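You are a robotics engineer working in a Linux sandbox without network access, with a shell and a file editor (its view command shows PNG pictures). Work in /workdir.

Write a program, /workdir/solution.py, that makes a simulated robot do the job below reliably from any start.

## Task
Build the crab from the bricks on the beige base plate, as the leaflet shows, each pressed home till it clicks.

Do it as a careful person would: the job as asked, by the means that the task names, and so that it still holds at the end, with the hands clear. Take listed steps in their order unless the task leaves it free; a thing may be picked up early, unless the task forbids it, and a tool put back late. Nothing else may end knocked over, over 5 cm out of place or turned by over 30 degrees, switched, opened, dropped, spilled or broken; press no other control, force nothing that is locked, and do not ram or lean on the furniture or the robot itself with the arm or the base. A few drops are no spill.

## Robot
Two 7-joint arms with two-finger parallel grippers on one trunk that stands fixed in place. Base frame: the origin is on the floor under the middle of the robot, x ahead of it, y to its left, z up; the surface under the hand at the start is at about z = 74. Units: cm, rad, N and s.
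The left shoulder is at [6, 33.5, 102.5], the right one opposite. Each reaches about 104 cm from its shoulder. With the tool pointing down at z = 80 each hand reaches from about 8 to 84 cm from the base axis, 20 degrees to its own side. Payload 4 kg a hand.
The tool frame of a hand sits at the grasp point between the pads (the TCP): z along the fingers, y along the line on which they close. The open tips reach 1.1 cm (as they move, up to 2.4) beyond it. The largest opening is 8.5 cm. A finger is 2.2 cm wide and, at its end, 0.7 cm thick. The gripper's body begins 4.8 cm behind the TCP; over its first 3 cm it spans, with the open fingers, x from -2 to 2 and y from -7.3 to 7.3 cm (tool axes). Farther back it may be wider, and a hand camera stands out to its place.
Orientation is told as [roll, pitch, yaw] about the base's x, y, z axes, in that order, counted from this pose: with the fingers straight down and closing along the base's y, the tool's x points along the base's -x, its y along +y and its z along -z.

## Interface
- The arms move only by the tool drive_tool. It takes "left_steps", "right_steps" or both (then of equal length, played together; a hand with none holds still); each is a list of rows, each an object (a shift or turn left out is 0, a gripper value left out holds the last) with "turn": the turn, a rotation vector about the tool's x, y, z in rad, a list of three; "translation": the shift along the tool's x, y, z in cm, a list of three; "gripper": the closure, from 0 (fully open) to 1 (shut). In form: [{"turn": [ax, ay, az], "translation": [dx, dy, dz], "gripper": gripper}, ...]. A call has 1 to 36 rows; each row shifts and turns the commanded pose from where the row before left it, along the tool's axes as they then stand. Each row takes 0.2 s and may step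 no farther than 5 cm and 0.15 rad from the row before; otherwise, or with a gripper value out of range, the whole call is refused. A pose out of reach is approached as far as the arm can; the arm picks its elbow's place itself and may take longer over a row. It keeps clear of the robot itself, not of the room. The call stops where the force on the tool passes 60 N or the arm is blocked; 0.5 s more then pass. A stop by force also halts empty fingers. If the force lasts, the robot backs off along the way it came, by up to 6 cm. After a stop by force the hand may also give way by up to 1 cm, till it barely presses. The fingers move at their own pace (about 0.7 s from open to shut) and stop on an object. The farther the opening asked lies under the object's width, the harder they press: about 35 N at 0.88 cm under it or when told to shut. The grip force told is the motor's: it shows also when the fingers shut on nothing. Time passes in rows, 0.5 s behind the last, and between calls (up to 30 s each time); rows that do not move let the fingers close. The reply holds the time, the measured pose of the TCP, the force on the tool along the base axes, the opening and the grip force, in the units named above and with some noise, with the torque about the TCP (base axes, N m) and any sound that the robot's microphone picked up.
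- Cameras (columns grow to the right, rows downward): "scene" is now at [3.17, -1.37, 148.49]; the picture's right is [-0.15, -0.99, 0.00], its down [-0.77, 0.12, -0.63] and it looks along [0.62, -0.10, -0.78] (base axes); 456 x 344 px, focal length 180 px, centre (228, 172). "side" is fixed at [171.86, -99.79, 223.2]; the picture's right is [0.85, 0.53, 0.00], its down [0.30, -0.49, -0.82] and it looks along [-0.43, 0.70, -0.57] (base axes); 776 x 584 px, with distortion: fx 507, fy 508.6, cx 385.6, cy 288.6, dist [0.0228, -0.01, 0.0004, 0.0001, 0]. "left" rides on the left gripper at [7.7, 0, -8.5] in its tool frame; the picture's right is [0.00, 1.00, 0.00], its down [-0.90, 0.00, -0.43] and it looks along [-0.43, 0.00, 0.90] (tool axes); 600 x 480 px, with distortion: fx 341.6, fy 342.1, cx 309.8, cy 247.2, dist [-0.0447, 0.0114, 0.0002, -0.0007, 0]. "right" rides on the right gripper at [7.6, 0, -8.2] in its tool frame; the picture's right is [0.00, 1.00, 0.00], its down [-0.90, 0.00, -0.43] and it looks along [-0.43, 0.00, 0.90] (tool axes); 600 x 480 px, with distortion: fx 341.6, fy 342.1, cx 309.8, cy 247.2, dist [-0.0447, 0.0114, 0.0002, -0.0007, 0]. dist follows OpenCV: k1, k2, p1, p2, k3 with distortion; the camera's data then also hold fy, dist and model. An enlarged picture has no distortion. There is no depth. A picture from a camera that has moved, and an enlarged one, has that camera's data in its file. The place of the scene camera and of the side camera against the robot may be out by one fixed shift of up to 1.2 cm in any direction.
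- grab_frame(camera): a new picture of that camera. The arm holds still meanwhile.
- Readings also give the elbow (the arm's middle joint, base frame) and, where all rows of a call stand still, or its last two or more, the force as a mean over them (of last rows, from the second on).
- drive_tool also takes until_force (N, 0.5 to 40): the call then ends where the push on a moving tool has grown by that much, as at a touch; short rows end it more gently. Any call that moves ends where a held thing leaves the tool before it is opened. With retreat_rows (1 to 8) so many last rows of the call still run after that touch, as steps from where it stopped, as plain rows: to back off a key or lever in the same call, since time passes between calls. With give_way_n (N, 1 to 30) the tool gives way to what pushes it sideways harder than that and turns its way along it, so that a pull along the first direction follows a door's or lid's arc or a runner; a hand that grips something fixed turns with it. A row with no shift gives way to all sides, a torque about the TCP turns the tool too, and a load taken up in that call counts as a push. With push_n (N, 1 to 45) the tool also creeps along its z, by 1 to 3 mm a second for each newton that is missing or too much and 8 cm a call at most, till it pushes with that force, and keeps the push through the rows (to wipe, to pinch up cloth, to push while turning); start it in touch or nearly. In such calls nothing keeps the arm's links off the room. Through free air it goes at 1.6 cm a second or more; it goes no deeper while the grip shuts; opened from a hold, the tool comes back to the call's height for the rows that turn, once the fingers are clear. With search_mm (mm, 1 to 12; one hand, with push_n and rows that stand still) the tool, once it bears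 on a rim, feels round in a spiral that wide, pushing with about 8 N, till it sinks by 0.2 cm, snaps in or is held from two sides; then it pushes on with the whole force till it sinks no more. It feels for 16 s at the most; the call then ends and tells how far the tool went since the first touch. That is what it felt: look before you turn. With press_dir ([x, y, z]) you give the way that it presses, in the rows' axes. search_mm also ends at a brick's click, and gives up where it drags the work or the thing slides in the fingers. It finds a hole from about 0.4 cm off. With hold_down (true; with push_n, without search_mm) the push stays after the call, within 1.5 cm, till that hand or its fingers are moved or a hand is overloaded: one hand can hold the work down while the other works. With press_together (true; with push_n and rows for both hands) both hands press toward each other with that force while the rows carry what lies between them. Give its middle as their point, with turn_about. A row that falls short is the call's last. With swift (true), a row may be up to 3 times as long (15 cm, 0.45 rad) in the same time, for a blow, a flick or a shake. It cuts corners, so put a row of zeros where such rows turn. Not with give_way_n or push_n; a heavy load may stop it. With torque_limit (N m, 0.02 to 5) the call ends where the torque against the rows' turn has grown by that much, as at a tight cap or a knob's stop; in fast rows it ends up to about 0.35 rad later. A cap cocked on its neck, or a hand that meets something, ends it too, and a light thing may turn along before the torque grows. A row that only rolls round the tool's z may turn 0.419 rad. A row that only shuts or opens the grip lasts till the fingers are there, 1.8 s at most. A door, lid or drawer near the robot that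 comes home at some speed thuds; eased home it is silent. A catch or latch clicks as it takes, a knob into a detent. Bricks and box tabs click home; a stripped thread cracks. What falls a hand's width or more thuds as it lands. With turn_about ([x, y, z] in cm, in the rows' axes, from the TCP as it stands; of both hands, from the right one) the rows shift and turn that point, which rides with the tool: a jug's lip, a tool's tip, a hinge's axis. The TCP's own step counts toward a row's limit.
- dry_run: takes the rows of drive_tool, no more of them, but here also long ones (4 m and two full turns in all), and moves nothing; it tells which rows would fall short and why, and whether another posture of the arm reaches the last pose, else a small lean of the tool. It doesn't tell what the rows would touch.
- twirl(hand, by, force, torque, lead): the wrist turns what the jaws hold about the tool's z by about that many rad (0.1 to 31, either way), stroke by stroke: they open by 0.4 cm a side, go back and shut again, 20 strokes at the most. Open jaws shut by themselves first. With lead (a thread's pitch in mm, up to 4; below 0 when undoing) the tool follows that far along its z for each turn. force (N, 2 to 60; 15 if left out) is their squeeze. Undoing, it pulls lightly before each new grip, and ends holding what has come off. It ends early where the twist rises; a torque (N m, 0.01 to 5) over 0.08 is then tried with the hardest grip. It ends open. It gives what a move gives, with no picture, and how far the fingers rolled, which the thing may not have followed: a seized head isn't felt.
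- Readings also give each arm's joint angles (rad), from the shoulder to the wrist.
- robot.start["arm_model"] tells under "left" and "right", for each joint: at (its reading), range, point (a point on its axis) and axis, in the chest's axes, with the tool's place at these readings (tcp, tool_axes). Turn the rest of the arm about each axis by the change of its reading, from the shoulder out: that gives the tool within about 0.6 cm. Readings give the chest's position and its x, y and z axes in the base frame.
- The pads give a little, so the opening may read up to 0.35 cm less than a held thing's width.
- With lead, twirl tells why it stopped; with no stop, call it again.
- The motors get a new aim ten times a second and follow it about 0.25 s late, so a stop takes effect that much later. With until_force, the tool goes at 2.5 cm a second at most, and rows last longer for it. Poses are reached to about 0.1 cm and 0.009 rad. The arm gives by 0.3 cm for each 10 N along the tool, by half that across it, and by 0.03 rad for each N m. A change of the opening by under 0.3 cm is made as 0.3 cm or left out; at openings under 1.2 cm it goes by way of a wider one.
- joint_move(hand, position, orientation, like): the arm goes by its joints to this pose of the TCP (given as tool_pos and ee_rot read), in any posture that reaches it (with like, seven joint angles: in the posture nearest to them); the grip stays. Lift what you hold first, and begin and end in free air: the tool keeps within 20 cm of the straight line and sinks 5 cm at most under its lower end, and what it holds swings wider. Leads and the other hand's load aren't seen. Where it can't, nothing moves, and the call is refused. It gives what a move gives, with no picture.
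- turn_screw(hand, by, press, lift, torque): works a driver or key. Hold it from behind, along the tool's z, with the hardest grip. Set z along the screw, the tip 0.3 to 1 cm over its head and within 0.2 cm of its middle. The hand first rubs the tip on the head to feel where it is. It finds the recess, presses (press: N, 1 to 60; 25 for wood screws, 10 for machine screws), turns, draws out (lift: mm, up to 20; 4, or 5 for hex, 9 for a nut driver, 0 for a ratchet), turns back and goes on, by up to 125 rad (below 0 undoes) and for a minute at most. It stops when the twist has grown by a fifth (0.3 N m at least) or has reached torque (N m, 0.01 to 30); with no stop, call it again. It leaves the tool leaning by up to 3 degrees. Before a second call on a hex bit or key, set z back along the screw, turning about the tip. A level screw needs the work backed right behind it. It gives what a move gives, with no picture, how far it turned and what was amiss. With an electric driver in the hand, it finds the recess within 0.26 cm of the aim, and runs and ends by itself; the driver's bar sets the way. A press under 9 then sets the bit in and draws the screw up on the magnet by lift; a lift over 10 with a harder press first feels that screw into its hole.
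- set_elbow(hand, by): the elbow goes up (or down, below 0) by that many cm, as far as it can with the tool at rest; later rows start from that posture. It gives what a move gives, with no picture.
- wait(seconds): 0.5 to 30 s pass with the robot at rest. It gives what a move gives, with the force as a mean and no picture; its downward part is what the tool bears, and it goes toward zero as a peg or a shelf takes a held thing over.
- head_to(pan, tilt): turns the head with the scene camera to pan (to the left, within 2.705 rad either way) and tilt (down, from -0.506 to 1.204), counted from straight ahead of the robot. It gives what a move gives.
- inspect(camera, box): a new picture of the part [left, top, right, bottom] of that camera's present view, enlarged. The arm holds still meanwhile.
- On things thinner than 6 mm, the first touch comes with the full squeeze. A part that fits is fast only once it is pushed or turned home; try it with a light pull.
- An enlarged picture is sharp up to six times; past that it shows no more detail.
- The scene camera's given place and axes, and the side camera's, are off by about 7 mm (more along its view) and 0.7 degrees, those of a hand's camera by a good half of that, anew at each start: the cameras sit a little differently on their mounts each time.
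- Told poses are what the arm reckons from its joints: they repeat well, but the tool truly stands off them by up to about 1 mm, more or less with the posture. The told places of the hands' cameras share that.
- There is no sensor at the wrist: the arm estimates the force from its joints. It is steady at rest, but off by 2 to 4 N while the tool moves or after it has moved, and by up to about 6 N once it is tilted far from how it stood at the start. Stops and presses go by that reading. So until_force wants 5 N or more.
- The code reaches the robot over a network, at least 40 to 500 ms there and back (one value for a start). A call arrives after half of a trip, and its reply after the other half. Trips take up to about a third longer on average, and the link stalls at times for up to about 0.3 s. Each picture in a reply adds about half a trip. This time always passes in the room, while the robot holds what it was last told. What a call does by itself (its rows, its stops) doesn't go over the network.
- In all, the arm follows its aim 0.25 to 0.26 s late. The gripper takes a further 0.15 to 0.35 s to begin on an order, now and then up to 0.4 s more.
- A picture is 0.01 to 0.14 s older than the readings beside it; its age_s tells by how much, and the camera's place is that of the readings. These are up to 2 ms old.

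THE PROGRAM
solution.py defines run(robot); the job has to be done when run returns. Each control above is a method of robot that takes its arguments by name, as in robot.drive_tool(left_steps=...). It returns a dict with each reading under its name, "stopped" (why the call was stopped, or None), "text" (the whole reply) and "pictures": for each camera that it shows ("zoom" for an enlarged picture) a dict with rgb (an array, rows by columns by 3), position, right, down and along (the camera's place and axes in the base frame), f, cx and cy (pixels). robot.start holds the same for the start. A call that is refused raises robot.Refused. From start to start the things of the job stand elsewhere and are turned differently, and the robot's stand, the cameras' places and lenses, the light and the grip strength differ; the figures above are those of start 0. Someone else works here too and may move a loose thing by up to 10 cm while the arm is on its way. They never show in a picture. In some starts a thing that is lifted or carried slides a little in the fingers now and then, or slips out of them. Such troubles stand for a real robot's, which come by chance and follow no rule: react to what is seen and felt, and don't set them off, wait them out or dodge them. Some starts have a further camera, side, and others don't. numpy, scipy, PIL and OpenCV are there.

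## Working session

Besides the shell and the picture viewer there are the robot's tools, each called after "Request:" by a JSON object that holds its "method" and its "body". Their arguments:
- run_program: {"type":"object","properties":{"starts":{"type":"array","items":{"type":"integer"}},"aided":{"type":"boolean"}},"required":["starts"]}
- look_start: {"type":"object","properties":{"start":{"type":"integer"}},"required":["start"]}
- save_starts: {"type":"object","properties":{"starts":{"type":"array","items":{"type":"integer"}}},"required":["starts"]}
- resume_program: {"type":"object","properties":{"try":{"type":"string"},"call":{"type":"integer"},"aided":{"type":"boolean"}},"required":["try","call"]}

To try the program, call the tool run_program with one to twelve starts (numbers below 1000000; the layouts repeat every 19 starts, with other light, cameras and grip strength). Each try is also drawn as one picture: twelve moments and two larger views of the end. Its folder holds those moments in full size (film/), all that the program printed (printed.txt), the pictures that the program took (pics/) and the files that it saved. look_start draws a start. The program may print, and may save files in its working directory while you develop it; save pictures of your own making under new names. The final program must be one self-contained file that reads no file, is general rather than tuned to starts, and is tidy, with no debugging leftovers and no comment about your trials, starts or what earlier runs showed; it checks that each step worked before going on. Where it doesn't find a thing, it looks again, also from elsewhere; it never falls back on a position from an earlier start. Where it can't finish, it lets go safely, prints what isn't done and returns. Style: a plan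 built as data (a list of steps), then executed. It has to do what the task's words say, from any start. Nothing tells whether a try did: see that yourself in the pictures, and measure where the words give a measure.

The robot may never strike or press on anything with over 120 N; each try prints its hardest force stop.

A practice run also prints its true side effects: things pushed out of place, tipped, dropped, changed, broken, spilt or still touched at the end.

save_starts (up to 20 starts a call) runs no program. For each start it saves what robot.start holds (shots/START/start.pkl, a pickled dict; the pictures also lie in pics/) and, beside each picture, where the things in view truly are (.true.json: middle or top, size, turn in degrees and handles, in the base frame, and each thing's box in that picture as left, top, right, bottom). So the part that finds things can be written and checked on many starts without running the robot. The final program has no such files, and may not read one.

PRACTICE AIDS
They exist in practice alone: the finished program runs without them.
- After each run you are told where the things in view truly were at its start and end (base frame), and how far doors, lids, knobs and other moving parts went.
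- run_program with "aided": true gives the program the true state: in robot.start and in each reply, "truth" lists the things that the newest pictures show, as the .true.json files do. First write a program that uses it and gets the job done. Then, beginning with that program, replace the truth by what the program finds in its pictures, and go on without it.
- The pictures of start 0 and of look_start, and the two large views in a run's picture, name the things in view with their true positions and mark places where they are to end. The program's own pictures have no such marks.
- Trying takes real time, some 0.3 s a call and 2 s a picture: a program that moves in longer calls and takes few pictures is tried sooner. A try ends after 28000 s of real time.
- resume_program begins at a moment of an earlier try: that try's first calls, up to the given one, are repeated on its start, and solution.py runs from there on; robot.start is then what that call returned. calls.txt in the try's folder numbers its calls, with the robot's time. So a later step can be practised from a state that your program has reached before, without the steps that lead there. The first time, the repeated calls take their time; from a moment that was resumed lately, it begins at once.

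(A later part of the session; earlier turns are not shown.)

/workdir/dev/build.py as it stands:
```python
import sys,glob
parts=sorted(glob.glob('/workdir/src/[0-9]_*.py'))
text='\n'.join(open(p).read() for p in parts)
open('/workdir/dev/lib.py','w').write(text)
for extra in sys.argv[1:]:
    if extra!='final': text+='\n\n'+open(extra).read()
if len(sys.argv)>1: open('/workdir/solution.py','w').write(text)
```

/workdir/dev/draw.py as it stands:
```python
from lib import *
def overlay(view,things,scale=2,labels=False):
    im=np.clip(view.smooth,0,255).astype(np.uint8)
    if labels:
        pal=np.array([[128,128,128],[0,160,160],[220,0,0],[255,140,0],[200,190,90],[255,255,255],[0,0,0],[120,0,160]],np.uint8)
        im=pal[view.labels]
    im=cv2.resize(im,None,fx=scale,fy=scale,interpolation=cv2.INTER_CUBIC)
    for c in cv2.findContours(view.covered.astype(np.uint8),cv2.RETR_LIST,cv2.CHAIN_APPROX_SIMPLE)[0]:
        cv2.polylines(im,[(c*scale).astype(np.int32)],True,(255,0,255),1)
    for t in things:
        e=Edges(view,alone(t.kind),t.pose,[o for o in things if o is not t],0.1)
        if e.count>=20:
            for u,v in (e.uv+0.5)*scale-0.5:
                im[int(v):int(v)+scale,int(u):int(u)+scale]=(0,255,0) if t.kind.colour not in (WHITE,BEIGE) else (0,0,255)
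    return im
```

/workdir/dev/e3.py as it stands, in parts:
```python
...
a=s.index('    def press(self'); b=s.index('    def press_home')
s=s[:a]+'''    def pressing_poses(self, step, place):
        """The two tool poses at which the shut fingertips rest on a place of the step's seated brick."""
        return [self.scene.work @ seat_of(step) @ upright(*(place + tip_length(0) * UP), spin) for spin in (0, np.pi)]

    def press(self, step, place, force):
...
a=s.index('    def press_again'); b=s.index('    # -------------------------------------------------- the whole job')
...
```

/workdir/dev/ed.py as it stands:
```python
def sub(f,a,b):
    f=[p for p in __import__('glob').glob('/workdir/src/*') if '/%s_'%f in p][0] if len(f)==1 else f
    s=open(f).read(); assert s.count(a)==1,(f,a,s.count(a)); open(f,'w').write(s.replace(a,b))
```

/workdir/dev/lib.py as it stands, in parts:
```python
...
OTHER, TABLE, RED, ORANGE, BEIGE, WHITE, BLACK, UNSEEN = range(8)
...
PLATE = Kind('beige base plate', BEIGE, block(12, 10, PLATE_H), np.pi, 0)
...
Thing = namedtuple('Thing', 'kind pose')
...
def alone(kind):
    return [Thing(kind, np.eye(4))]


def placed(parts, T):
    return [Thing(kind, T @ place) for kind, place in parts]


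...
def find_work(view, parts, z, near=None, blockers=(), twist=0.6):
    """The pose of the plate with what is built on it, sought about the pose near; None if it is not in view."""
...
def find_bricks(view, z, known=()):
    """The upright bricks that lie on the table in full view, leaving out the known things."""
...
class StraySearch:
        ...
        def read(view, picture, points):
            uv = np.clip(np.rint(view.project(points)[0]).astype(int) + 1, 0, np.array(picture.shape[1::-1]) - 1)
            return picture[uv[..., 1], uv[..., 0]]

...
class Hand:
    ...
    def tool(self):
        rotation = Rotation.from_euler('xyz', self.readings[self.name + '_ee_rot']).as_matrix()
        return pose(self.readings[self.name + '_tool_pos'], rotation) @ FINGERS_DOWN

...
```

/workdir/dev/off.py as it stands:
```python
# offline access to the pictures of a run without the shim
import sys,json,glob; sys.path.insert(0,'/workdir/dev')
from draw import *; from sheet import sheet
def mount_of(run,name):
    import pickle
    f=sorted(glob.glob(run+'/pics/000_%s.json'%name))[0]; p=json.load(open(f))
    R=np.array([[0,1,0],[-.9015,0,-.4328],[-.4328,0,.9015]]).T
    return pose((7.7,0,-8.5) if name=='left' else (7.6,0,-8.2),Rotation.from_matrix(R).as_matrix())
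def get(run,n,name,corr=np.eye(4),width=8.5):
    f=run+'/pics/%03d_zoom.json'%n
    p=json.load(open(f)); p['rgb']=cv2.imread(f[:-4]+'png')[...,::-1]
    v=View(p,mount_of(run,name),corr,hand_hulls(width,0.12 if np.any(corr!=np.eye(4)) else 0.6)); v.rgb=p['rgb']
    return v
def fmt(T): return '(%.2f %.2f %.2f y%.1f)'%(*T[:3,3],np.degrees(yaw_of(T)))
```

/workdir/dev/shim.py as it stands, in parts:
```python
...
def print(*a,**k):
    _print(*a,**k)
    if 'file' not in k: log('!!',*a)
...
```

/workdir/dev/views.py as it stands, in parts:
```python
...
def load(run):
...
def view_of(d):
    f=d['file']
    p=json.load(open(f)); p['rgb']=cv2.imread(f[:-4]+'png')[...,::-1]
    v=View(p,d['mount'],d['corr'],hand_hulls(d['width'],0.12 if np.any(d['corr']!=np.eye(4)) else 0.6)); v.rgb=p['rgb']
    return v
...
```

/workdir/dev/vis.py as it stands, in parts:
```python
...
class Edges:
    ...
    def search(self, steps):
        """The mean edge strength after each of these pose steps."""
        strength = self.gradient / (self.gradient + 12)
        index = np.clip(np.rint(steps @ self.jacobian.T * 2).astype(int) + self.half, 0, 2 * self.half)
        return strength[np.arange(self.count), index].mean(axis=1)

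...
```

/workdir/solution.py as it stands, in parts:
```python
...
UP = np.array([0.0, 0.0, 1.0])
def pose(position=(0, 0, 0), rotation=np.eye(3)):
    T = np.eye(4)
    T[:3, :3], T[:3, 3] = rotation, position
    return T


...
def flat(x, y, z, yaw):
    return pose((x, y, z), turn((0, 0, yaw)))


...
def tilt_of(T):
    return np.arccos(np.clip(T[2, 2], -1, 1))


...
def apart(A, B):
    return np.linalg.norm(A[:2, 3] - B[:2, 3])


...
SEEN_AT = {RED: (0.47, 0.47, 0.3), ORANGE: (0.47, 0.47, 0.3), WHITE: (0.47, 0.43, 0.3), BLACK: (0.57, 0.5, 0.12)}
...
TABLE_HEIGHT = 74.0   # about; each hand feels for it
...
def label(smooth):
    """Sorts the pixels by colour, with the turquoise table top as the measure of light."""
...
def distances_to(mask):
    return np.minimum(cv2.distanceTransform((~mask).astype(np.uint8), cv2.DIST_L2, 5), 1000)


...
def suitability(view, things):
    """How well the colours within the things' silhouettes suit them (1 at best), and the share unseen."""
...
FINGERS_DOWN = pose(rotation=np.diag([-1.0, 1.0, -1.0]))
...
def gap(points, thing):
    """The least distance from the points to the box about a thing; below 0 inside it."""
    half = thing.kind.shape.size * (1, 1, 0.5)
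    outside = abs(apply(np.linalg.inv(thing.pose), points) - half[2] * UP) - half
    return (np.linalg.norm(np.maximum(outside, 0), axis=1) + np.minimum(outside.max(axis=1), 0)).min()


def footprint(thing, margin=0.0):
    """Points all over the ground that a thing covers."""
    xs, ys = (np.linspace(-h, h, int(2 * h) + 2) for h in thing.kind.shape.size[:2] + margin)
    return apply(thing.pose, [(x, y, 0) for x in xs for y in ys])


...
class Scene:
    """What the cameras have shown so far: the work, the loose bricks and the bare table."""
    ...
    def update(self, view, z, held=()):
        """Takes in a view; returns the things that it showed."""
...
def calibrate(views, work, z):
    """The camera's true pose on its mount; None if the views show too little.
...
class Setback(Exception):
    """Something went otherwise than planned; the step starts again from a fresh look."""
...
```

View /workdir/dev/a.png

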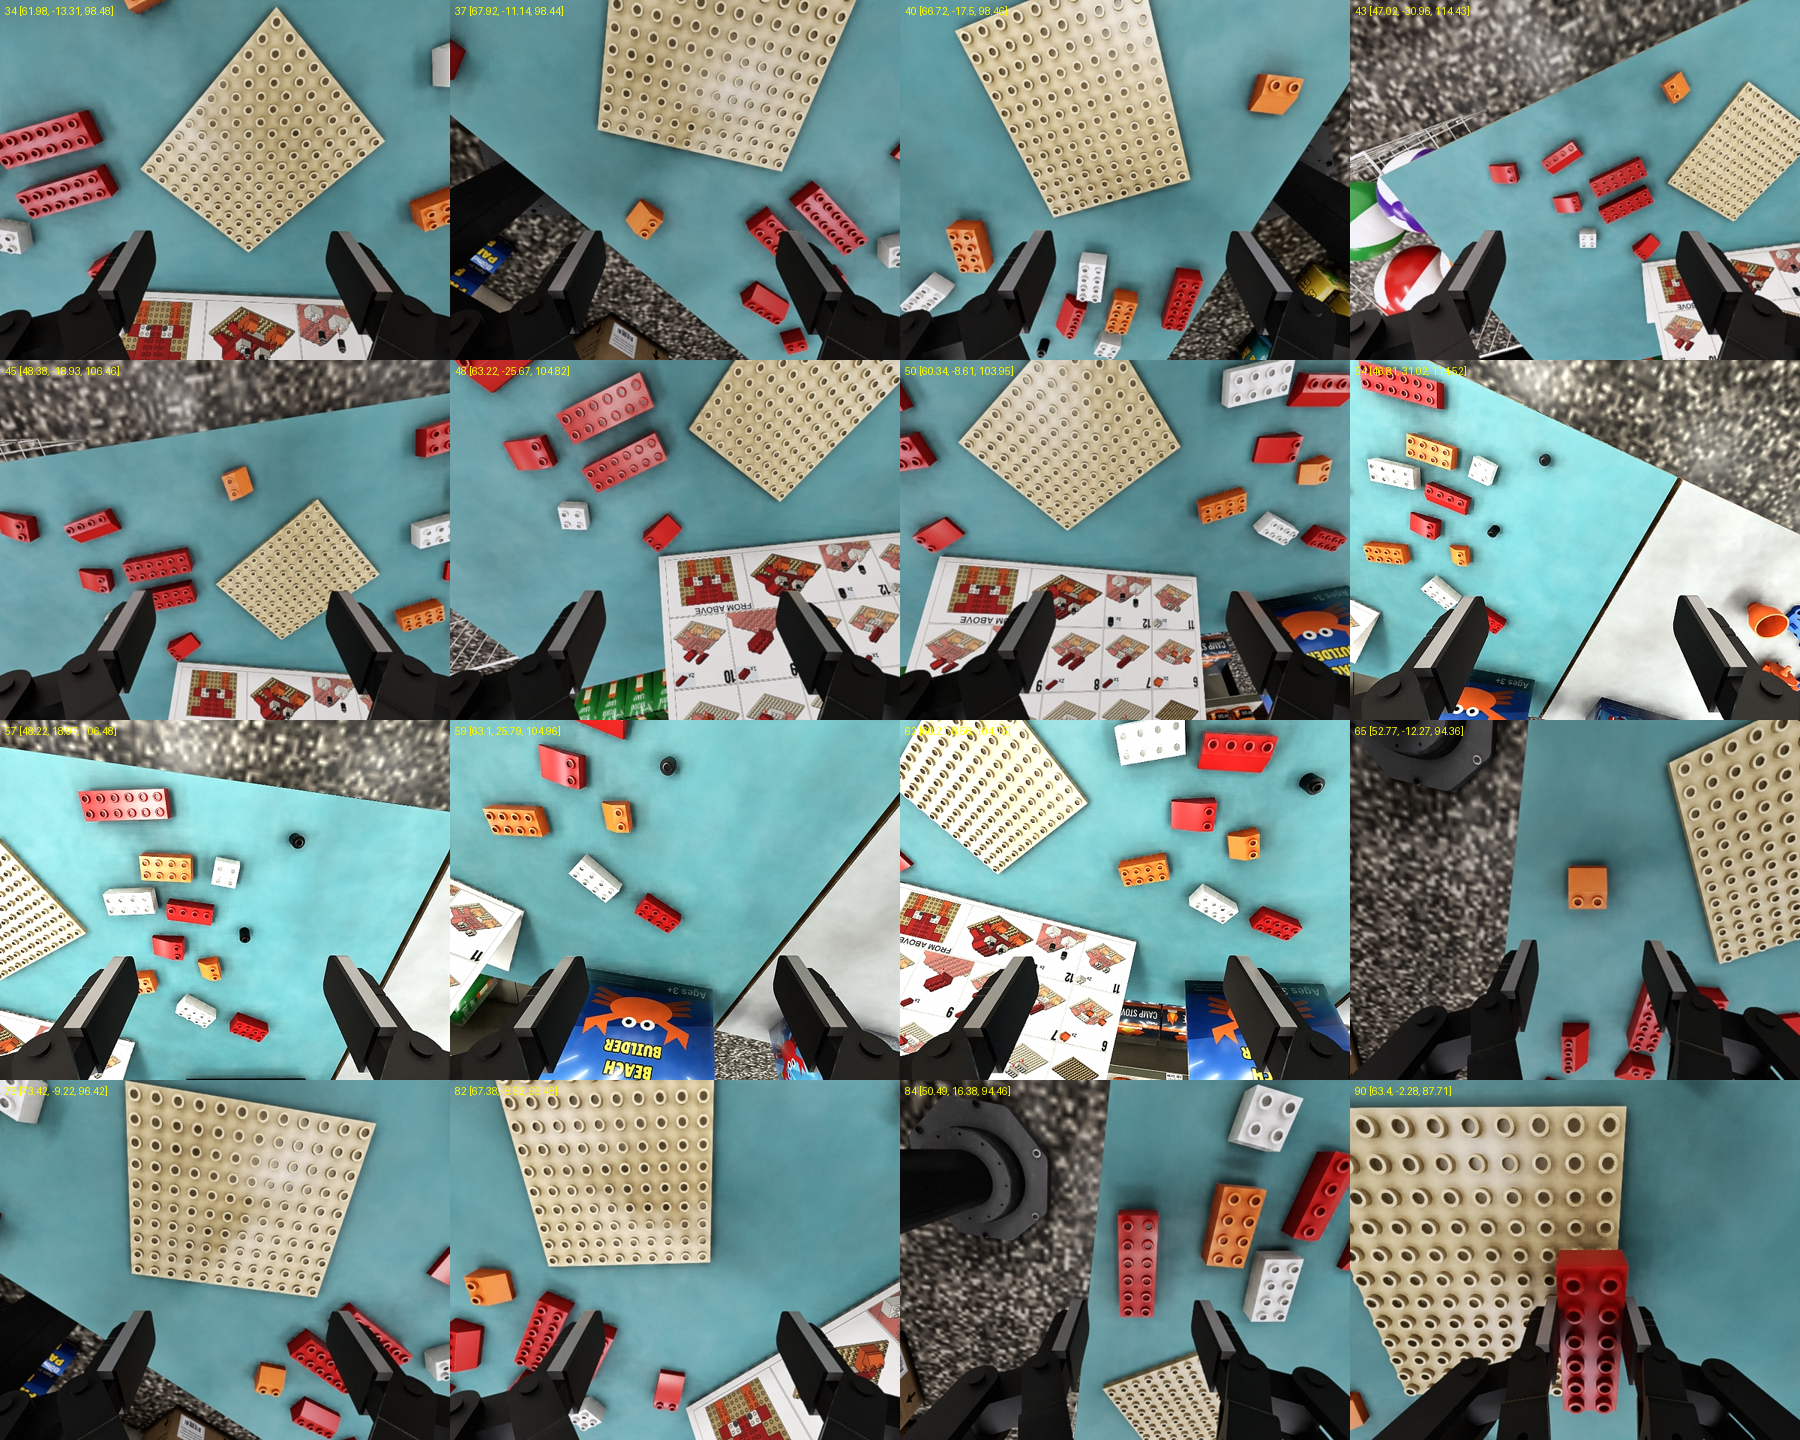

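```bash
cd /workdir && python dev/build.py >/dev/null; cp dev/sol_046.py solution.py; cat > dev/t52.py <<'E'
import sys; sys.path.insert(0,'dev')
from off import *
run='runs/046_start314'
work=flat(70.2,-12.4,74,np.radians(-54))
import pickle,os
if os.path.exists('dev/c314.pkl'): C=pickle.load(open('dev/c314.pkl','rb'))
else:
    C={'left':calibrate([get(run,n,'left') for n in (18,21,24)],work,74.05),'right':calibrate([get(run,n,'right') for n in (34,37,40)],work,74.05)}
    pickle.dump(C,open('dev/c314.pkl','wb'))
if __name__=='__main__':
  sc=Scene(work)
  for n,h in ((43,'right'),(45,'right'),(48,'right'),(50,'right'),(54,'left'),(57,'left'),(59,'left'),(62,'left'),(84,'right')):
    v=get(run,n,h,C[h],5.5 if n==84 else 8.5)
    seen=sc.update(v,74.05)
    print(n,[(b.kind.name,fmt(b.pose),np.round(suitability(v,[b]),2).tolist()) for b in seen if np.hypot(*(b.pose[:2,3]-(52,7)))<5],'| list',[(b.kind.name,fmt(b.pose)) for b in sc.bricks if np.hypot(*(b.pose[:2,3]-(52,7)))<5])
  pal=np.array([(128,128,128),(0,160,160),(255,0,0),(255,140,0),(200,200,100),(255,255,255),(0,0,0),(80,0,80)],np.uint8)
  ims=[]
  for n in (54,57):
    v=get(run,n,'left',C['left']); box=(slice(0,200),slice(0,300))
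    ims.append(np.vstack([v.rgb[box],pal[v.labels][box]]))
  cv2.imwrite('dev/a.png',cv2.resize(np.hstack(ims)[...,::-1],None,fx=2,fy=2,interpolation=cv2.INTER_NEAREST))
E
python dev/t52.py
```

```text
43 [] | list []
45 [] | list []
48 [] | list []
50 [] | list []
54 [] | list []
57 [('red 2x4 brick', '(52.26 5.83 73.99 y99.1)', [0.85, 0.0]), ('red 2x3 sloped brick', '(51.67 9.59 74.06 y-80.3)', [0.51, 0.0])] | list [('red 2x4 brick', '(52.26 5.83 73.99 y99.1)'), ('red 2x3 sloped brick', '(51.67 9.59 74.06 y-80.3)')]
59 [] | list [('red 2x4 brick', '(52.26 5.83 73.99 y99.1)'), ('red 2x3 sloped brick', '(51.67 9.59 74.06 y-80.3)')]
62 [] | list [('red 2x4 brick', '(52.26 5.83 73.99 y99.1)'), ('red 2x3 sloped brick', '(51.67 9.59 74.06 y-80.3)')]
84 [('red 2x6 brick', '(51.95 7.25 74.01 y98.8)', [0.99, 0.0])] | list [('red 2x6 brick', '(51.95 7.25 74.01 y98.8)')]
```

View /workdir/dev/a.png

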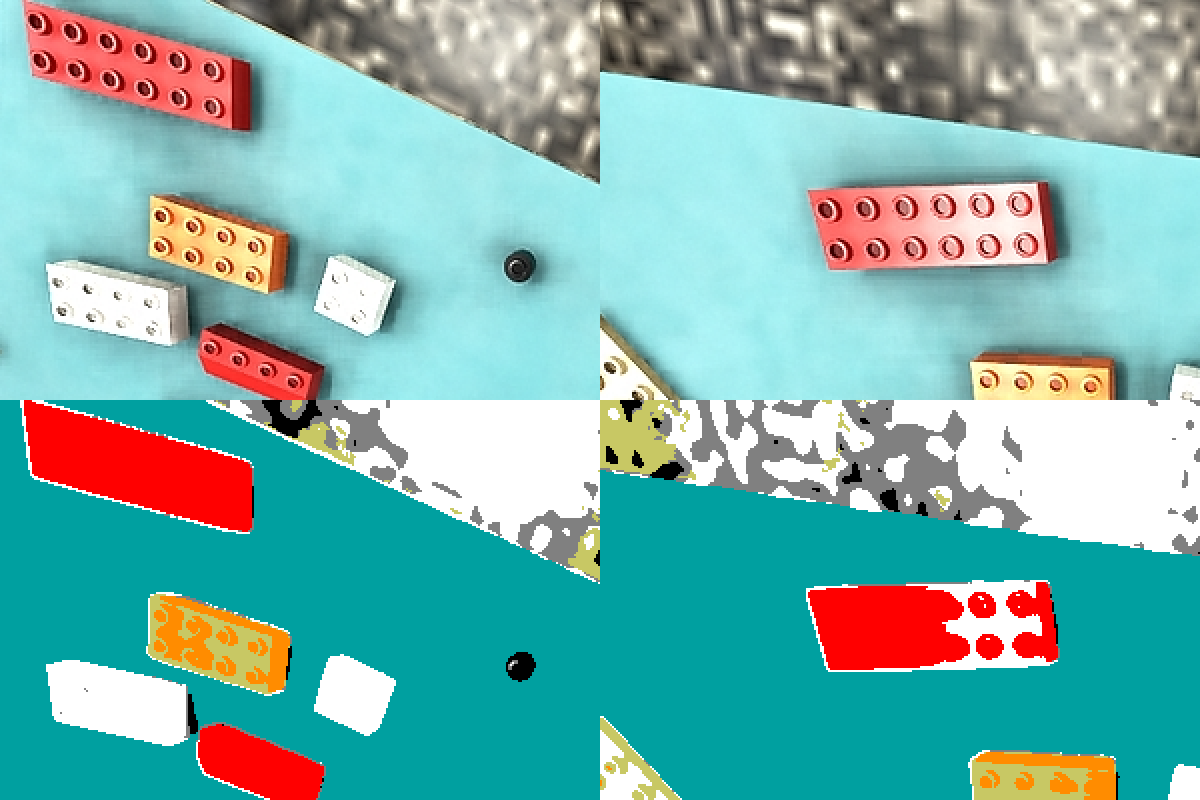

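```bash
cd /workdir && cat > dev/t53.py <<'E'
# colour suitability of the held brick at first sight, for its own colour and for the others
import sys,collections,re; sys.path.insert(0,'dev')
from views import *
S=collections.defaultdict(list)
for run in sys.argv[1:]:
    D=load(run)
    firsts=[int(m) for m in re.findall(r'> lower_to_seat \S+ #(\d+)',open(run+'/log.txt').read())]
    for f in firsts:
        n=min((k for k in D if k>f),default=None)
        if n is None or not D[n]['held']: continue
        d=D[n]; v=view_of(d); b=Thing(d['held'].kind,v.tool@d['held'].pose)
        for c in (RED,ORANGE,WHITE,BLACK):
            S[b.kind.colour,c].append((round(suitability(v,[Thing(b.kind._replace(colour=c),b.pose)])[0],2),run[5:],n))
N={RED:'red',ORANGE:'orange',WHITE:'white',BLACK:'black'}
for (a,c),l in sorted(S.items()):
    l.sort(); print(N[a],'as',N[c],len(l),l[:3] if a==c else l[-2:])
E
python dev/t53.py runs/043_* runs/044_* runs/045_*
```

```text
red as red 180 [(np.float64(0.79), '045_start121', 554), (np.float64(0.8), '044_start136', 146), (np.float64(0.83), '043_start128', 139)]
red as orange 180 [(np.float64(0.05), '044_start133', 235), (np.float64(0.06), '044_start121', 443)]
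red as white 180 [(np.float64(0.15), '044_start121', 596), (np.float64(0.21), '045_start121', 554)]
red as black 180 [(np.float64(-0.45), '044_start121', 596), (np.float64(-0.44), '045_start121', 554)]
orange as red 72 [(np.float64(0.17), '045_start139', 275), (np.float64(0.17), '045_start139', 313)]
orange as orange 72 [(np.float64(0.79), '043_start130', 310), (np.float64(0.82), '045_start139', 275), (np.float64(0.82), '045_start139', 313)]
orange as white 72 [(np.float64(-0.24), '044_start134', 326), (np.float64(-0.24), '045_start139', 313)]
orange as black 72 [(np.float64(-0.49), '045_start204', 317), (np.float64(-0.45), '044_start136', 415)]
white as red 73 [(np.float64(0.07), '043_start128', 679), (np.float64(0.07), '044_start133', 788)]
white as orange 73 [(np.float64(0.4), '044_start134', 68), (np.float64(0.43), '044_start134', 681)]
white as white 73 [(np.float64(0.5), '044_start134', 681), (np.float64(0.53), '044_start134', 719), (np.float64(0.58), '044_start134', 68)]
white as black 73 [(np.float64(-0.04), '043_start129', 622), (np.float64(-0.03), '043_start129', 661)]
black as red 36 [(np.float64(-0.02), '043_start132', 763), (np.float64(-0.02), '044_start135', 811)]
black as orange 36 [(np.float64(-0.16), '045_start140', 766), (np.float64(-0.12), '044_start135', 811)]
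black as white 36 [(np.float64(-0.18), '045_start140', 728), (np.float64(-0.14), '044_start133', 825)]
black as black 36 [(np.float64(0.44), '044_start135', 811), (np.float64(0.5), '043_start132', 763), (np.float64(0.5), '045_start140', 766)]
```

```bash
cd /workdir && cat > dev/t54.py <<'E'
# finds in the opening survey (and the close looks) of runs; saved for comparing
import sys,pickle,re; sys.path.insert(0,'dev')
from views import *
out={}
for run in sys.argv[2:]:
    D=load(run); log=open(run+'/log.txt').read()
    first=int(re.search(r'== state (\d+)',log).group(1))
    for n in [k for k in D if k<=first][-8:]:
        d=D[n]; v=view_of(d)
        work=find_work(v,alone(PLATE),d['table'],d['work'])
        work=d['work'] if work is None else work
        out[run,n]=[(b.kind.name,b.pose[:2,3].round(1).tolist()) for b in find_bricks(v,d['table'],placed(alone(PLATE),work)) if b.pose[0,3]>48.5]
pickle.dump(out,open(sys.argv[1],'wb'))
E
time (python dev/t54.py dev/old_a.pkl runs/043_* runs/044_start13[345] & python dev/t54.py dev/old_b.pkl runs/045_* runs/044_start136 runs/044_start306; wait)
```

```text
real	6m46.143s
user	13m13.420s
sys	0m4.779s
```

```bash
cd /workdir && python - <<'E'
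import sys; sys.path.insert(0,'dev')
from ed import sub
sub('2','''        self.labels = label(self.smooth)
''','''        self.labels = label(self.smooth)
        # Glare may whiten the top of a red brick, but not its studs.
        span = 0.9 * self.f / (self.eye[2] - TABLE_HEIGHT)
        self.labels[(self.labels == WHITE) & (distances_to(distances_to(self.labels == RED) > span) > span - 1)] = RED
''')
sub('2','''def find_work(''','''def is_miscoloured(view, brick):
    """Whether another colour suits the brick's place far better than its own."""
    suits = {colour: suitability(view, [Thing(brick.kind._replace(colour=colour), brick.pose)])[0]
             for colour in SEEN_AT}
    return max(suits.values()) > suits[brick.kind.colour] + 0.5


def find_work(''')
sub('6','''        if all(apart(thing.pose, brick.pose) > 1.5 for thing in seen):
            # Glare may hide a brick's colour, but not its edges.
''','''        if all(gap(footprint(brick, -0.5) + UP, thing) > 0 for thing in seen) and not is_miscoloured(view, brick):
            # Glare may blur a brick's colour, but not its edges.
''')
sub('6','''        if result.outline <= 0.45 or tilt_of(FINGERS_DOWN @ held) > 0.1:
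            raise Setback('the %s has slid in the fingers' % kind.name)
''','''        if result.outline <= 0.45 or tilt_of(FINGERS_DOWN @ held) > 0.1:
            raise Setback('the %s has slid in the fingers' % kind.name)
        if not known and is_miscoloured(view, Thing(kind, result.pose)):
            raise Setback('the brick in the fingers is no %s' % kind.name)
''')
E
python dev/build.py >/dev/null; cp dev/sol_046.py solution.py; python dev/t52.py;  time (python dev/t54.py dev/new_a.pkl runs/043_* runs/044_start13[345] & python dev/t54.py dev/new_b.pkl runs/045_* runs/044_start136 runs/044_start306; wait)
```

```text
43 [] | list []
45 [] | list []
48 [] | list []
50 [] | list []
54 [] | list []
57 [('red 2x6 brick', '(52.04 7.21 74.02 y99.1)', [0.92, 0.0])] | list [('red 2x6 brick', '(52.04 7.21 74.02 y99.1)')]
59 [] | list [('red 2x6 brick', '(52.04 7.21 74.02 y99.1)')]
62 [] | list [('red 2x6 brick', '(52.04 7.21 74.02 y99.1)')]
84 [('red 2x6 brick', '(51.95 7.25 74.01 y98.8)', [1.0, 0.0])] | list [('red 2x6 brick', '(51.95 7.25 74.01 y98.8)')]
real	6m53.700s
user	13m23.943s
sys	0m5.009s
```

View /workdir/dev/a.png

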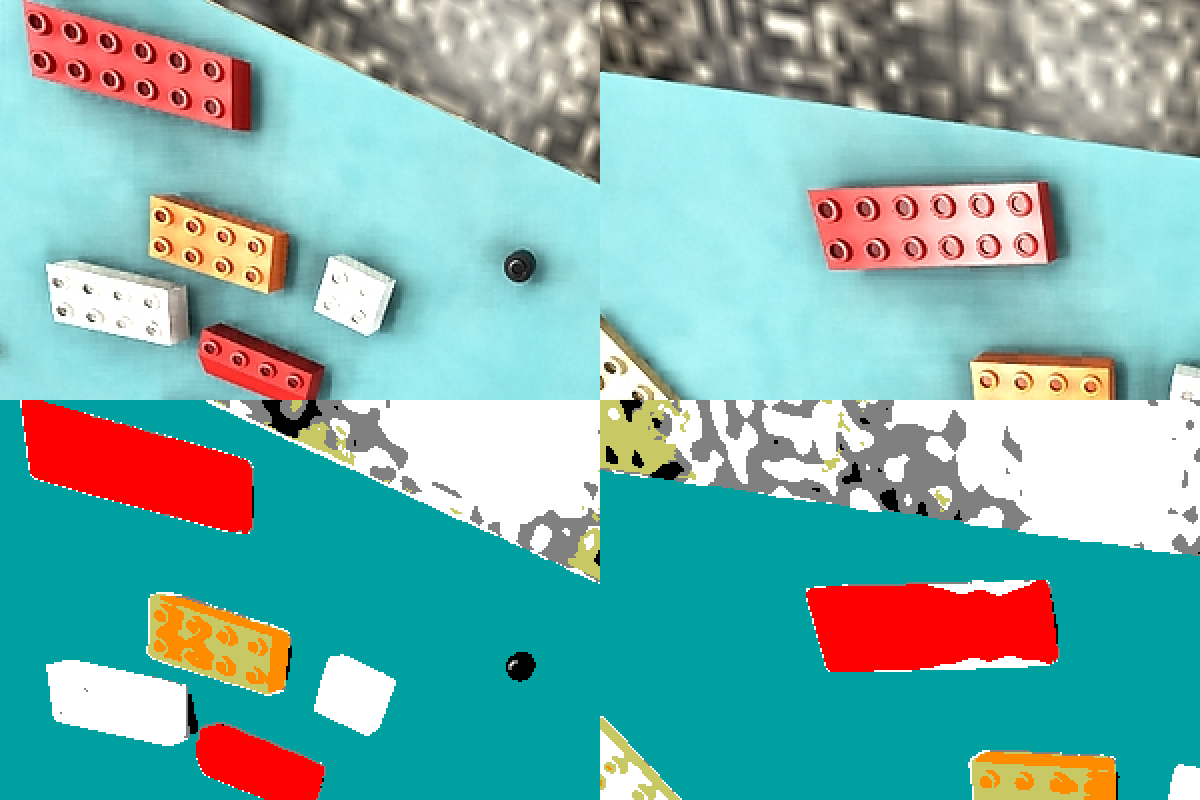

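```bash
cd /workdir && cat > dev/t55.py <<'E'
import pickle,collections,numpy as np
L=lambda p:{**pickle.load(open('dev/%s_a.pkl'%p,'rb')),**pickle.load(open('dev/%s_b.pkl'%p,'rb'))}
old,new=L('old'),L('new')
same=lambda a,b:a[0]==b[0] and np.hypot(*np.subtract(a[1],b[1]))<0.8
print(len(old),sum(map(len,old.values())),sum(map(len,new.values())))
for k in old:
    lost=[a for a in old[k] if not any(same(a,b) for b in new[k])]; won=[b for b in new[k] if not any(same(a,b) for a in old[k])]
    if lost or won: print(k[0][5:],k[1],'LOST',lost,'WON',won)
print('conflicts among the new finds')
for run in sorted({k[0] for k in new}):
    F=[(k[1],b) for k in new if k[0]==run for b in new[k]]
    G=[]
    for n,b in F:
        g=next((g for g in G if same(g[0],b)),None)
        if g: g[1].append(n)
        else: G.append([b,[n]])
    c=collections.Counter(g[0][0] for g in G)
    want={'white 2x4 brick':2,'white 2x2 brick':2,'orange 2x4 brick':2,'orange 2x2 sloped brick':2,'red 2x4 brick':1,'red 2x6 brick':3,'red 2x3 sloped brick':4,'red 2x4 sloped brick':2,'black round brick':2}
    for name,w in want.items():
        if c[name]!=w: print(run[5:],name,[(g[0][1],len(g[1])) for g in G if g[0][0]==name])
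E
python dev/t55.py
```

```text
136 931 930
045_start121 35 LOST [('red 2x4 brick', [65.6, -29.1]), ('white 2x4 brick', [65.5, -30.7])] WON [('red 2x6 brick', [65.5, -30.7])]
conflicts among the new finds
```

```bash
cd /workdir; head -3 runs/046_start312/calls.txt | cut -c1-200; grep -n -i "60\.\? N\|passes\|passed" runs/046_start312/calls.txt | cut -c1-300 | head; cut -c1-140 runs/046_start312/calls.txt | awk '{$1="";$2="";$3="";$4=""; print}' | sed 's/[0-9.]\+/N/g' | sort | uniq -c | sort -rn | head; python dev/build.py dev/shim.py
```

```text
1 0.1 s grab_frame
2 0.2 s grab_frame
3 2.1 s drive_tool
    772    
```

Request:
{"method": "run_program", "body": {"starts": [314,213,64,212,141,142], "aided": true}}

```text
start 314: the program ran to its end; ended at 1583 s after 750 calls; force stops 0; side effects: none; picture: runs/047_start314/film.png
truly, at the start (base frame, cm): beige base plate middle [70.2, -12.4, 74.5], turned -54.0 degrees; white two-by-four brick middle [84.7, 17.4, 75.2], turned 60.0 degrees; white two-by-four brick middle [64.5, 7.2, 75.2], turned -80.0 degrees; red two-by-three sloped brick middle [56.1, -50.6, 75.2], turned -107.0 degrees; red two-by-three sloped brick middle [71.7, 12.3, 75.2], turned -85.0 degrees; red two-by-three sloped brick middle [81.2, -32.5, 75.2], turned 112.0 degrees; red two-by-three sloped brick middle [66.0, -42.9, 75.2], turned -99.0 degrees; orange two-by-four brick middle [79.5, 7.0, 75.2], turned -74.0 degrees; orange two-by-four brick middle [59.0, 12.0, 75.2], turned 94.0 degrees; orange two-by-two sloped brick middle [54.5, -19.5, 75.2], turned 102.0 degrees; orange two-by-two sloped brick middle [75.1, 18.9, 75.2], turned -71.0 degrees; red two-by-six brick middle [70.3, -33.2, 75.2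], turned -84.0 degrees; red two-by-six brick middle [64.7, -32.6, 75.2], turned -86.0 degrees; red two-by-six brick middle [52.1, 7.3, 75.2], turned -81.0 degrees; red two-by-four brick middle [87.6, 27.2, 75.2], turned 70.0 degrees; red two-by-four sloped brick middle [65.5, 15.3, 75.2], turned -2.0 degrees
truly, at the end (base frame, cm): beige base plate middle [58.1, -10.5, 74.5], turned -60.0 degrees; white two-by-four brick middle [58.1, -10.5, 75.8], turned 120.0 degrees; white two-by-four brick middle [63.6, -7.3, 75.8], turned -60.0 degrees; red two-by-three sloped brick middle [55.3, -5.7, 75.8], turned 120.0 degrees; red two-by-three sloped brick middle [66.5, -12.1, 75.8], turned -60.0 degrees; red two-by-three sloped brick middle [60.9, -15.4, 75.8], turned -60.0 degrees; red two-by-three sloped brick middle [60.8, -2.5, 75.8], turned 120.0 degrees; orange two-by-four brick middle [56.4, -17.1, 75.8], turned -150.0 degrees; orange two-by-four brick middle [51.5, -8.8, 75.8], turned 30.0 degrees; orange two-by-two sloped brick middle [50.2, -9.6, 77.7], turned -150.0 degrees; orange two-by-two sloped brick middle [55.0, -17.9, 77.7], turned -150.0 degrees; red two-by-six brick middle [62.5, -11.7, 77.7], turned -149.0 degrees; red two-by-six brick middle [59.2, -6.1, 77.7], turned -150.0 degrees; red two-by-six brick middle [60.9, -8.9, 77.7], turned -149.0 degrees; red two-by-four brick middle [62.2, -8.1, 79.6], turned 31.0 degrees; red two-by-four sloped brick middle [63.9, -10.8, 79.7], turned -60.0 degrees

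start 213: the program ran to its end; ended at 1491 s after 778 calls; force stops 0; side effects: none; picture: runs/047_start213/film.png
truly, at the start (base frame, cm): beige base plate middle [68.2, -11.6, 74.5], turned -117.0 degrees; white two-by-four brick middle [72.6, 25.7, 75.2], turned 81.0 degrees; white two-by-four brick middle [65.2, 7.1, 75.2], turned -103.0 degrees; red two-by-three sloped brick middle [61.2, -50.8, 75.2], turned -86.0 degrees; red two-by-three sloped brick middle [85.8, 9.6, 75.2], turned -115.0 degrees; red two-by-three sloped brick middle [78.0, -29.9, 75.2], turned 100.0 degrees; red two-by-three sloped brick middle [64.7, -43.0, 75.2], turned -93.0 degrees; orange two-by-four brick middle [78.6, 8.2, 75.2], turned -68.0 degrees; orange two-by-four brick middle [52.8, 1.7, 75.2], turned 94.0 degrees; orange two-by-two sloped brick middle [56.2, -29.8, 75.2], turned 104.0 degrees; orange two-by-two sloped brick middle [76.3, 17.2, 75.2], turned -70.0 degrees; red two-by-six brick middle [72.2, -32.7, 75.2], turned -92.0 degrees; red two-by-six brick middle [64.4, -33.5, 75.2], turned -80.0 degrees; red two-by-six brick middle [64.7, 17.0, 75.2], turned -90.0 degrees; red two-by-four brick middle [91.5, 24.0, 75.2], turned 93.0 degrees; red two-by-four sloped brick middle [64.7, 29.3, 75.2], turned -26.0 degrees
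truly, at the end (base frame, cm): beige base plate middle [60.3, -12.2, 74.5], turned -117.0 degrees; white two-by-four brick middle [60.3, -12.2, 75.8], turned 63.0 degrees; white two-by-four brick middle [66.1, -15.1, 75.8], turned -117.0 degrees; red two-by-three sloped brick middle [62.9, -7.2, 75.8], turned 63.0 degrees; red two-by-three sloped brick middle [57.8, -17.2, 75.8], turned -117.0 degrees; red two-by-three sloped brick middle [63.5, -20.1, 75.8], turned -117.0 degrees; red two-by-three sloped brick middle [68.6, -10.1, 75.8], turned 63.0 degrees; orange two-by-four brick middle [53.9, -14.4, 75.8], turned 153.0 degrees; orange two-by-four brick middle [58.2, -5.8, 75.8], turned 153.0 degrees; orange two-by-two sloped brick middle [56.8, -5.1, 77.7], turned 153.0 degrees; orange two-by-two sloped brick middle [52.5, -13.7, 77.7], turned 153.0 degrees; red two-by-six brick middle [64.6, -10.8, 77.7], turned -27.0 degrees; red two-by-six brick middle [63.2, -13.7, 77.7], turned -27.0 degrees; red two-by-six brick middle [61.8, -16.5, 77.7], turned 153.0 degrees; red two-by-four brick middle [64.6, -14.4, 79.6], turned 153.0 degrees; red two-by-four sloped brick middle [63.2, -17.2, 79.7], turned -117.0 degrees
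trying again, as the fingers missed the red 2x3 sloped brick
trying again, as the red 2x3 sloped brick is not where it was seen
trying again, as the fingers missed the red 2x3 sloped brick
trying again, as the red 2x3 sloped brick is not where it was seen

start 64: the program ran to its end; ended at 1722 s after 790 calls; force stops 0; side effects: none; picture: runs/047_start64/film.png
truly, at the start (base frame, cm): beige base plate middle [73.1, -12.8, 74.5], turned -80.0 degrees; white two-by-four brick middle [72.4, 27.1, 75.2], turned 79.0 degrees; white two-by-four brick middle [72.1, 8.2, 75.2], turned -93.0 degrees; red two-by-three sloped brick middle [66.0, -51.0, 75.2], turned -72.0 degrees; red two-by-three sloped brick middle [78.0, 15.3, 75.2], turned -63.0 degrees; red two-by-three sloped brick middle [82.4, -30.8, 75.2], turned 101.0 degrees; red two-by-three sloped brick middle [60.2, -42.3, 75.2], turned -117.0 degrees; orange two-by-four brick middle [81.0, 4.6, 75.2], turned -92.0 degrees; orange two-by-four brick middle [53.3, 4.8, 75.2], turned 60.0 degrees; orange two-by-two sloped brick middle [57.9, -33.7, 75.2], turned 71.0 degrees; orange two-by-two sloped brick middle [65.3, 22.6, 75.2], turned -128.0 degrees; red two-by-six brick middle [71.8, -32.9, 75.2], turned -80.0 degrees; red two-by-six brick middle [65.5, -30.7, 75.2], turned -94.0 degrees; red two-by-six brick middle [65.7, 8.5, 75.2], turned -76.0 degrees; red two-by-four brick middle [85.6, 19.1, 75.2], turned 103.0 degrees; red two-by-four sloped brick middle [65.8, 30.1, 75.2], turned 8.0 degrees
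truly, at the end (base frame, cm): beige base plate middle [60.7, -12.9, 74.5], turned -76.0 degrees; white two-by-four brick middle [66.9, -11.3, 75.8], turned 104.0 degrees; white two-by-four brick middle [60.7, -12.9, 75.8], turned -76.0 degrees; red two-by-three sloped brick middle [59.3, -7.5, 75.8], turned 104.0 degrees; red two-by-three sloped brick middle [68.2, -16.8, 75.8], turned -76.0 degrees; red two-by-three sloped brick middle [62.0, -18.3, 75.8], turned -76.0 degrees; red two-by-three sloped brick middle [65.5, -5.9, 75.8], turned 104.0 degrees; orange two-by-four brick middle [57.2, -18.7, 75.8], turned -166.0 degrees; orange two-by-four brick middle [54.8, -9.4, 75.8], turned 14.0 degrees; orange two-by-two sloped brick middle [55.6, -19.1, 77.7], turned -166.0 degrees; orange two-by-two sloped brick middle [53.3, -9.8, 77.7], turned -166.0 degrees; red two-by-six brick middle [63.0, -9.0, 77.7], turned 14.0 degrees; red two-by-six brick middle [63.8, -12.1, 77.7], turned -166.0 degrees; red two-by-six brick middle [64.5, -15.2, 77.7], turned -166.0 degrees; red two-by-four brick middle [65.3, -11.7, 79.6], turned -166.0 degrees; red two-by-four sloped brick middle [66.1, -14.8, 79.7], turned -76.0 degrees
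trying again, as the fingers missed the red 2x3 sloped brick
trying again, as the red 2x3 sloped brick is not where it was seen

start 212: the program ran to its end; ended at 1354 s after 755 calls; force stops 0; side effects: none; picture: runs/047_start212/film.png
truly, at the start (base frame, cm): beige base plate middle [71.3, -13.4, 74.5], turned -112.0 degrees; white two-by-four brick middle [71.1, 28.9, 75.2], turned 81.0 degrees; white two-by-four brick middle [71.8, 8.1, 75.2], turned -80.0 degrees; red two-by-three sloped brick middle [66.5, -51.6, 75.2], turned -74.0 degrees; red two-by-three sloped brick middle [87.8, 14.3, 75.2], turned -89.0 degrees; red two-by-three sloped brick middle [81.4, -34.0, 75.2], turned 69.0 degrees; red two-by-three sloped brick middle [60.3, -46.2, 75.2], turned -105.0 degrees; orange two-by-four brick middle [81.0, 4.1, 75.2], turned -70.0 degrees; orange two-by-four brick middle [55.8, 4.0, 75.2], turned 76.0 degrees; orange two-by-two sloped brick middle [53.6, -30.8, 75.2], turned 98.0 degrees; orange two-by-two sloped brick middle [72.8, 21.0, 75.2], turned -106.0 degrees; red two-by-six brick middle [71.5, -32.3, 75.2], turned -87.0 degrees; red two-by-six brick middle [65.8, -31.6, 75.2], turned -89.0 degrees; red two-by-six brick middle [64.7, 9.6, 75.2], turned -94.0 degrees; red two-by-four brick middle [89.0, 25.3, 75.2], turned 128.0 degrees; red two-by-four sloped brick middle [62.9, 29.7, 75.2], turned -2.0 degrees
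truly, at the end (base frame, cm): beige base plate middle [59.6, -14.1, 74.5], turned -113.0 degrees; white two-by-four brick middle [65.5, -16.6, 75.8], turned 67.0 degrees; white two-by-four brick middle [59.6, -14.1, 75.8], turned -113.0 degrees; red two-by-three sloped brick middle [61.7, -8.9, 75.8], turned 67.0 degrees; red two-by-three sloped brick middle [57.4, -19.3, 75.8], turned -113.0 degrees; red two-by-three sloped brick middle [63.3, -21.7, 75.8], turned -113.0 degrees; red two-by-three sloped brick middle [67.6, -11.4, 75.8], turned 67.0 degrees; orange two-by-four brick middle [53.3, -16.7, 75.8], turned -23.0 degrees; orange two-by-four brick middle [57.0, -7.8, 75.8], turned -23.0 degrees; orange two-by-two sloped brick middle [55.5, -7.2, 77.7], turned 157.0 degrees; orange two-by-two sloped brick middle [51.8, -16.1, 77.7], turned 157.0 degrees; red two-by-six brick middle [63.7, -12.4, 77.7], turned -23.0 degrees; red two-by-six brick middle [62.5, -15.3, 77.7], turned -23.0 degrees; red two-by-six brick middle [61.3, -18.3, 77.7], turned -23.0 degrees; red two-by-four brick middle [64.0, -15.9, 79.6], turned 157.0 degrees; red two-by-four sloped brick middle [62.7, -18.9, 79.7], turned -113.0 degrees

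start 141: the program ran to its end; ended at 1486 s after 807 calls; force stops 0; side effects: none; picture: runs/047_start141/film.png
truly, at the start (base frame, cm): beige base plate middle [70.4, -8.6, 74.5], turned -119.0 degrees; white two-by-four brick middle [71.6, 28.1, 75.2], turned 103.0 degrees; white two-by-four brick middle [69.1, 11.1, 75.2], turned -83.0 degrees; red two-by-three sloped brick middle [57.1, -43.9, 75.2], turned -60.0 degrees; red two-by-three sloped brick middle [76.5, 19.9, 75.2], turned -97.0 degrees; red two-by-three sloped brick middle [81.4, -27.5, 75.2], turned 100.0 degrees; red two-by-three sloped brick middle [78.7, -47.3, 75.2], turned -110.0 degrees; orange two-by-four brick middle [78.1, 10.4, 75.2], turned -95.0 degrees; orange two-by-four brick middle [54.1, 8.1, 75.2], turned 96.0 degrees; orange two-by-two sloped brick middle [57.3, -34.0, 75.2], turned 48.0 degrees; orange two-by-two sloped brick middle [71.3, 18.5, 75.2], turned -90.0 degrees; red two-by-six brick middle [71.3, -31.4, 75.2], turned -74.0 degrees; red two-by-six brick middle [64.7, -27.2, 75.2], turned -91.0 degrees; red two-by-six brick middle [64.0, 14.5, 75.2], turned -90.0 degrees; red two-by-four brick middle [84.2, 19.9, 75.2], turned 87.0 degrees; red two-by-four sloped brick middle [64.1, 29.0, 75.2], turned 10.0 degrees
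truly, at the end (base frame, cm): beige base plate middle [61.0, -9.6, 74.5], turned -119.0 degrees; white two-by-four brick middle [66.6, -12.7, 75.8], turned 61.0 degrees; white two-by-four brick middle [61.0, -9.6, 75.8], turned 61.0 degrees; red two-by-three sloped brick middle [69.3, -7.8, 75.8], turned 61.0 degrees; red two-by-three sloped brick middle [58.3, -14.5, 75.8], turned -119.0 degrees; red two-by-three sloped brick middle [63.9, -17.6, 75.8], turned -119.0 degrees; red two-by-three sloped brick middle [63.7, -4.7, 75.8], turned 61.0 degrees; orange two-by-four brick middle [54.5, -11.5, 75.8], turned 151.0 degrees; orange two-by-four brick middle [59.1, -3.1, 75.8], turned 151.0 degrees; orange two-by-two sloped brick middle [57.7, -2.3, 77.7], turned 151.0 degrees; orange two-by-two sloped brick middle [53.1, -10.7, 77.7], turned 151.0 degrees; red two-by-six brick middle [63.8, -11.1, 77.7], turned -29.0 degrees; red two-by-six brick middle [65.4, -8.3, 77.7], turned -29.0 degrees; red two-by-six brick middle [62.3, -13.9, 77.7], turned -29.0 degrees; red two-by-four brick middle [65.2, -11.9, 79.6], turned 151.0 degrees; red two-by-four sloped brick middle [63.7, -14.7, 79.7], turned -119.0 degrees
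trying again, as the table was not to be felt

start 142: the program ran to its end; ended at 1642 s after 810 calls; force stops 0; side effects: none; picture: runs/047_start142/film.png
truly, at the start (base frame, cm): beige base plate middle [68.4, -9.1, 74.5], turned -78.0 degrees; white two-by-four brick middle [71.2, 30.3, 75.2], turned 60.0 degrees; white two-by-four brick middle [71.1, 8.3, 75.2], turned -81.0 degrees; red two-by-three sloped brick middle [69.3, -54.0, 75.2], turned -82.0 degrees; red two-by-three sloped brick middle [76.8, 20.2, 75.2], turned -96.0 degrees; red two-by-three sloped brick middle [82.0, -32.2, 75.2], turned 75.0 degrees; red two-by-three sloped brick middle [64.3, -42.9, 75.2], turned -100.0 degrees; orange two-by-four brick middle [77.6, 9.0, 75.2], turned -88.0 degrees; orange two-by-four brick middle [54.2, 5.3, 75.2], turned 108.0 degrees; orange two-by-two sloped brick middle [54.2, -23.4, 75.2], turned 120.0 degrees; orange two-by-two sloped brick middle [71.1, 16.6, 75.2], turned -84.0 degrees; red two-by-six brick middle [71.0, -27.2, 75.2], turned -92.0 degrees; red two-by-six brick middle [63.8, -33.6, 75.2], turned -91.0 degrees; red two-by-six brick middle [63.7, 15.4, 75.2], turned -87.0 degrees; red two-by-four brick middle [83.8, 28.5, 75.2], turned 112.0 degrees; red two-by-four sloped brick middle [64.6, 26.0, 75.2], turned 8.0 degrees
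truly, at the end (base frame, cm): beige base plate middle [61.5, -9.4, 74.5], turned -73.0 degrees; white two-by-four brick middle [67.6, -7.6, 75.8], turned 107.0 degrees; white two-by-four brick middle [61.5, -9.4, 75.8], turned -73.0 degrees; red two-by-three sloped brick middle [59.9, -4.1, 75.8], turned 107.0 degrees; red two-by-three sloped brick middle [63.1, -14.8, 75.8], turned -73.0 degrees; red two-by-three sloped brick middle [69.2, -13.0, 75.8], turned -73.0 degrees; red two-by-three sloped brick middle [66.0, -2.2, 75.8], turned 107.0 degrees; orange two-by-four brick middle [58.2, -15.4, 75.8], turned 17.0 degrees; orange two-by-four brick middle [55.5, -6.2, 75.8], turned 17.0 degrees; orange two-by-two sloped brick middle [54.0, -6.7, 77.7], turned -163.0 degrees; orange two-by-two sloped brick middle [56.7, -15.9, 77.7], turned -163.0 degrees; red two-by-six brick middle [64.5, -8.5, 77.7], turned 17.0 degrees; red two-by-six brick middle [65.4, -11.6, 77.7], turned 17.0 degrees; red two-by-six brick middle [63.6, -5.5, 77.7], turned -163.0 degrees; red two-by-four brick middle [66.1, -8.1, 79.7], turned -163.0 degrees; red two-by-four sloped brick middle [67.0, -11.1, 79.7], turned -73.0 degrees
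trying again, as the white 2x4 brick slipped out of the fingers
```

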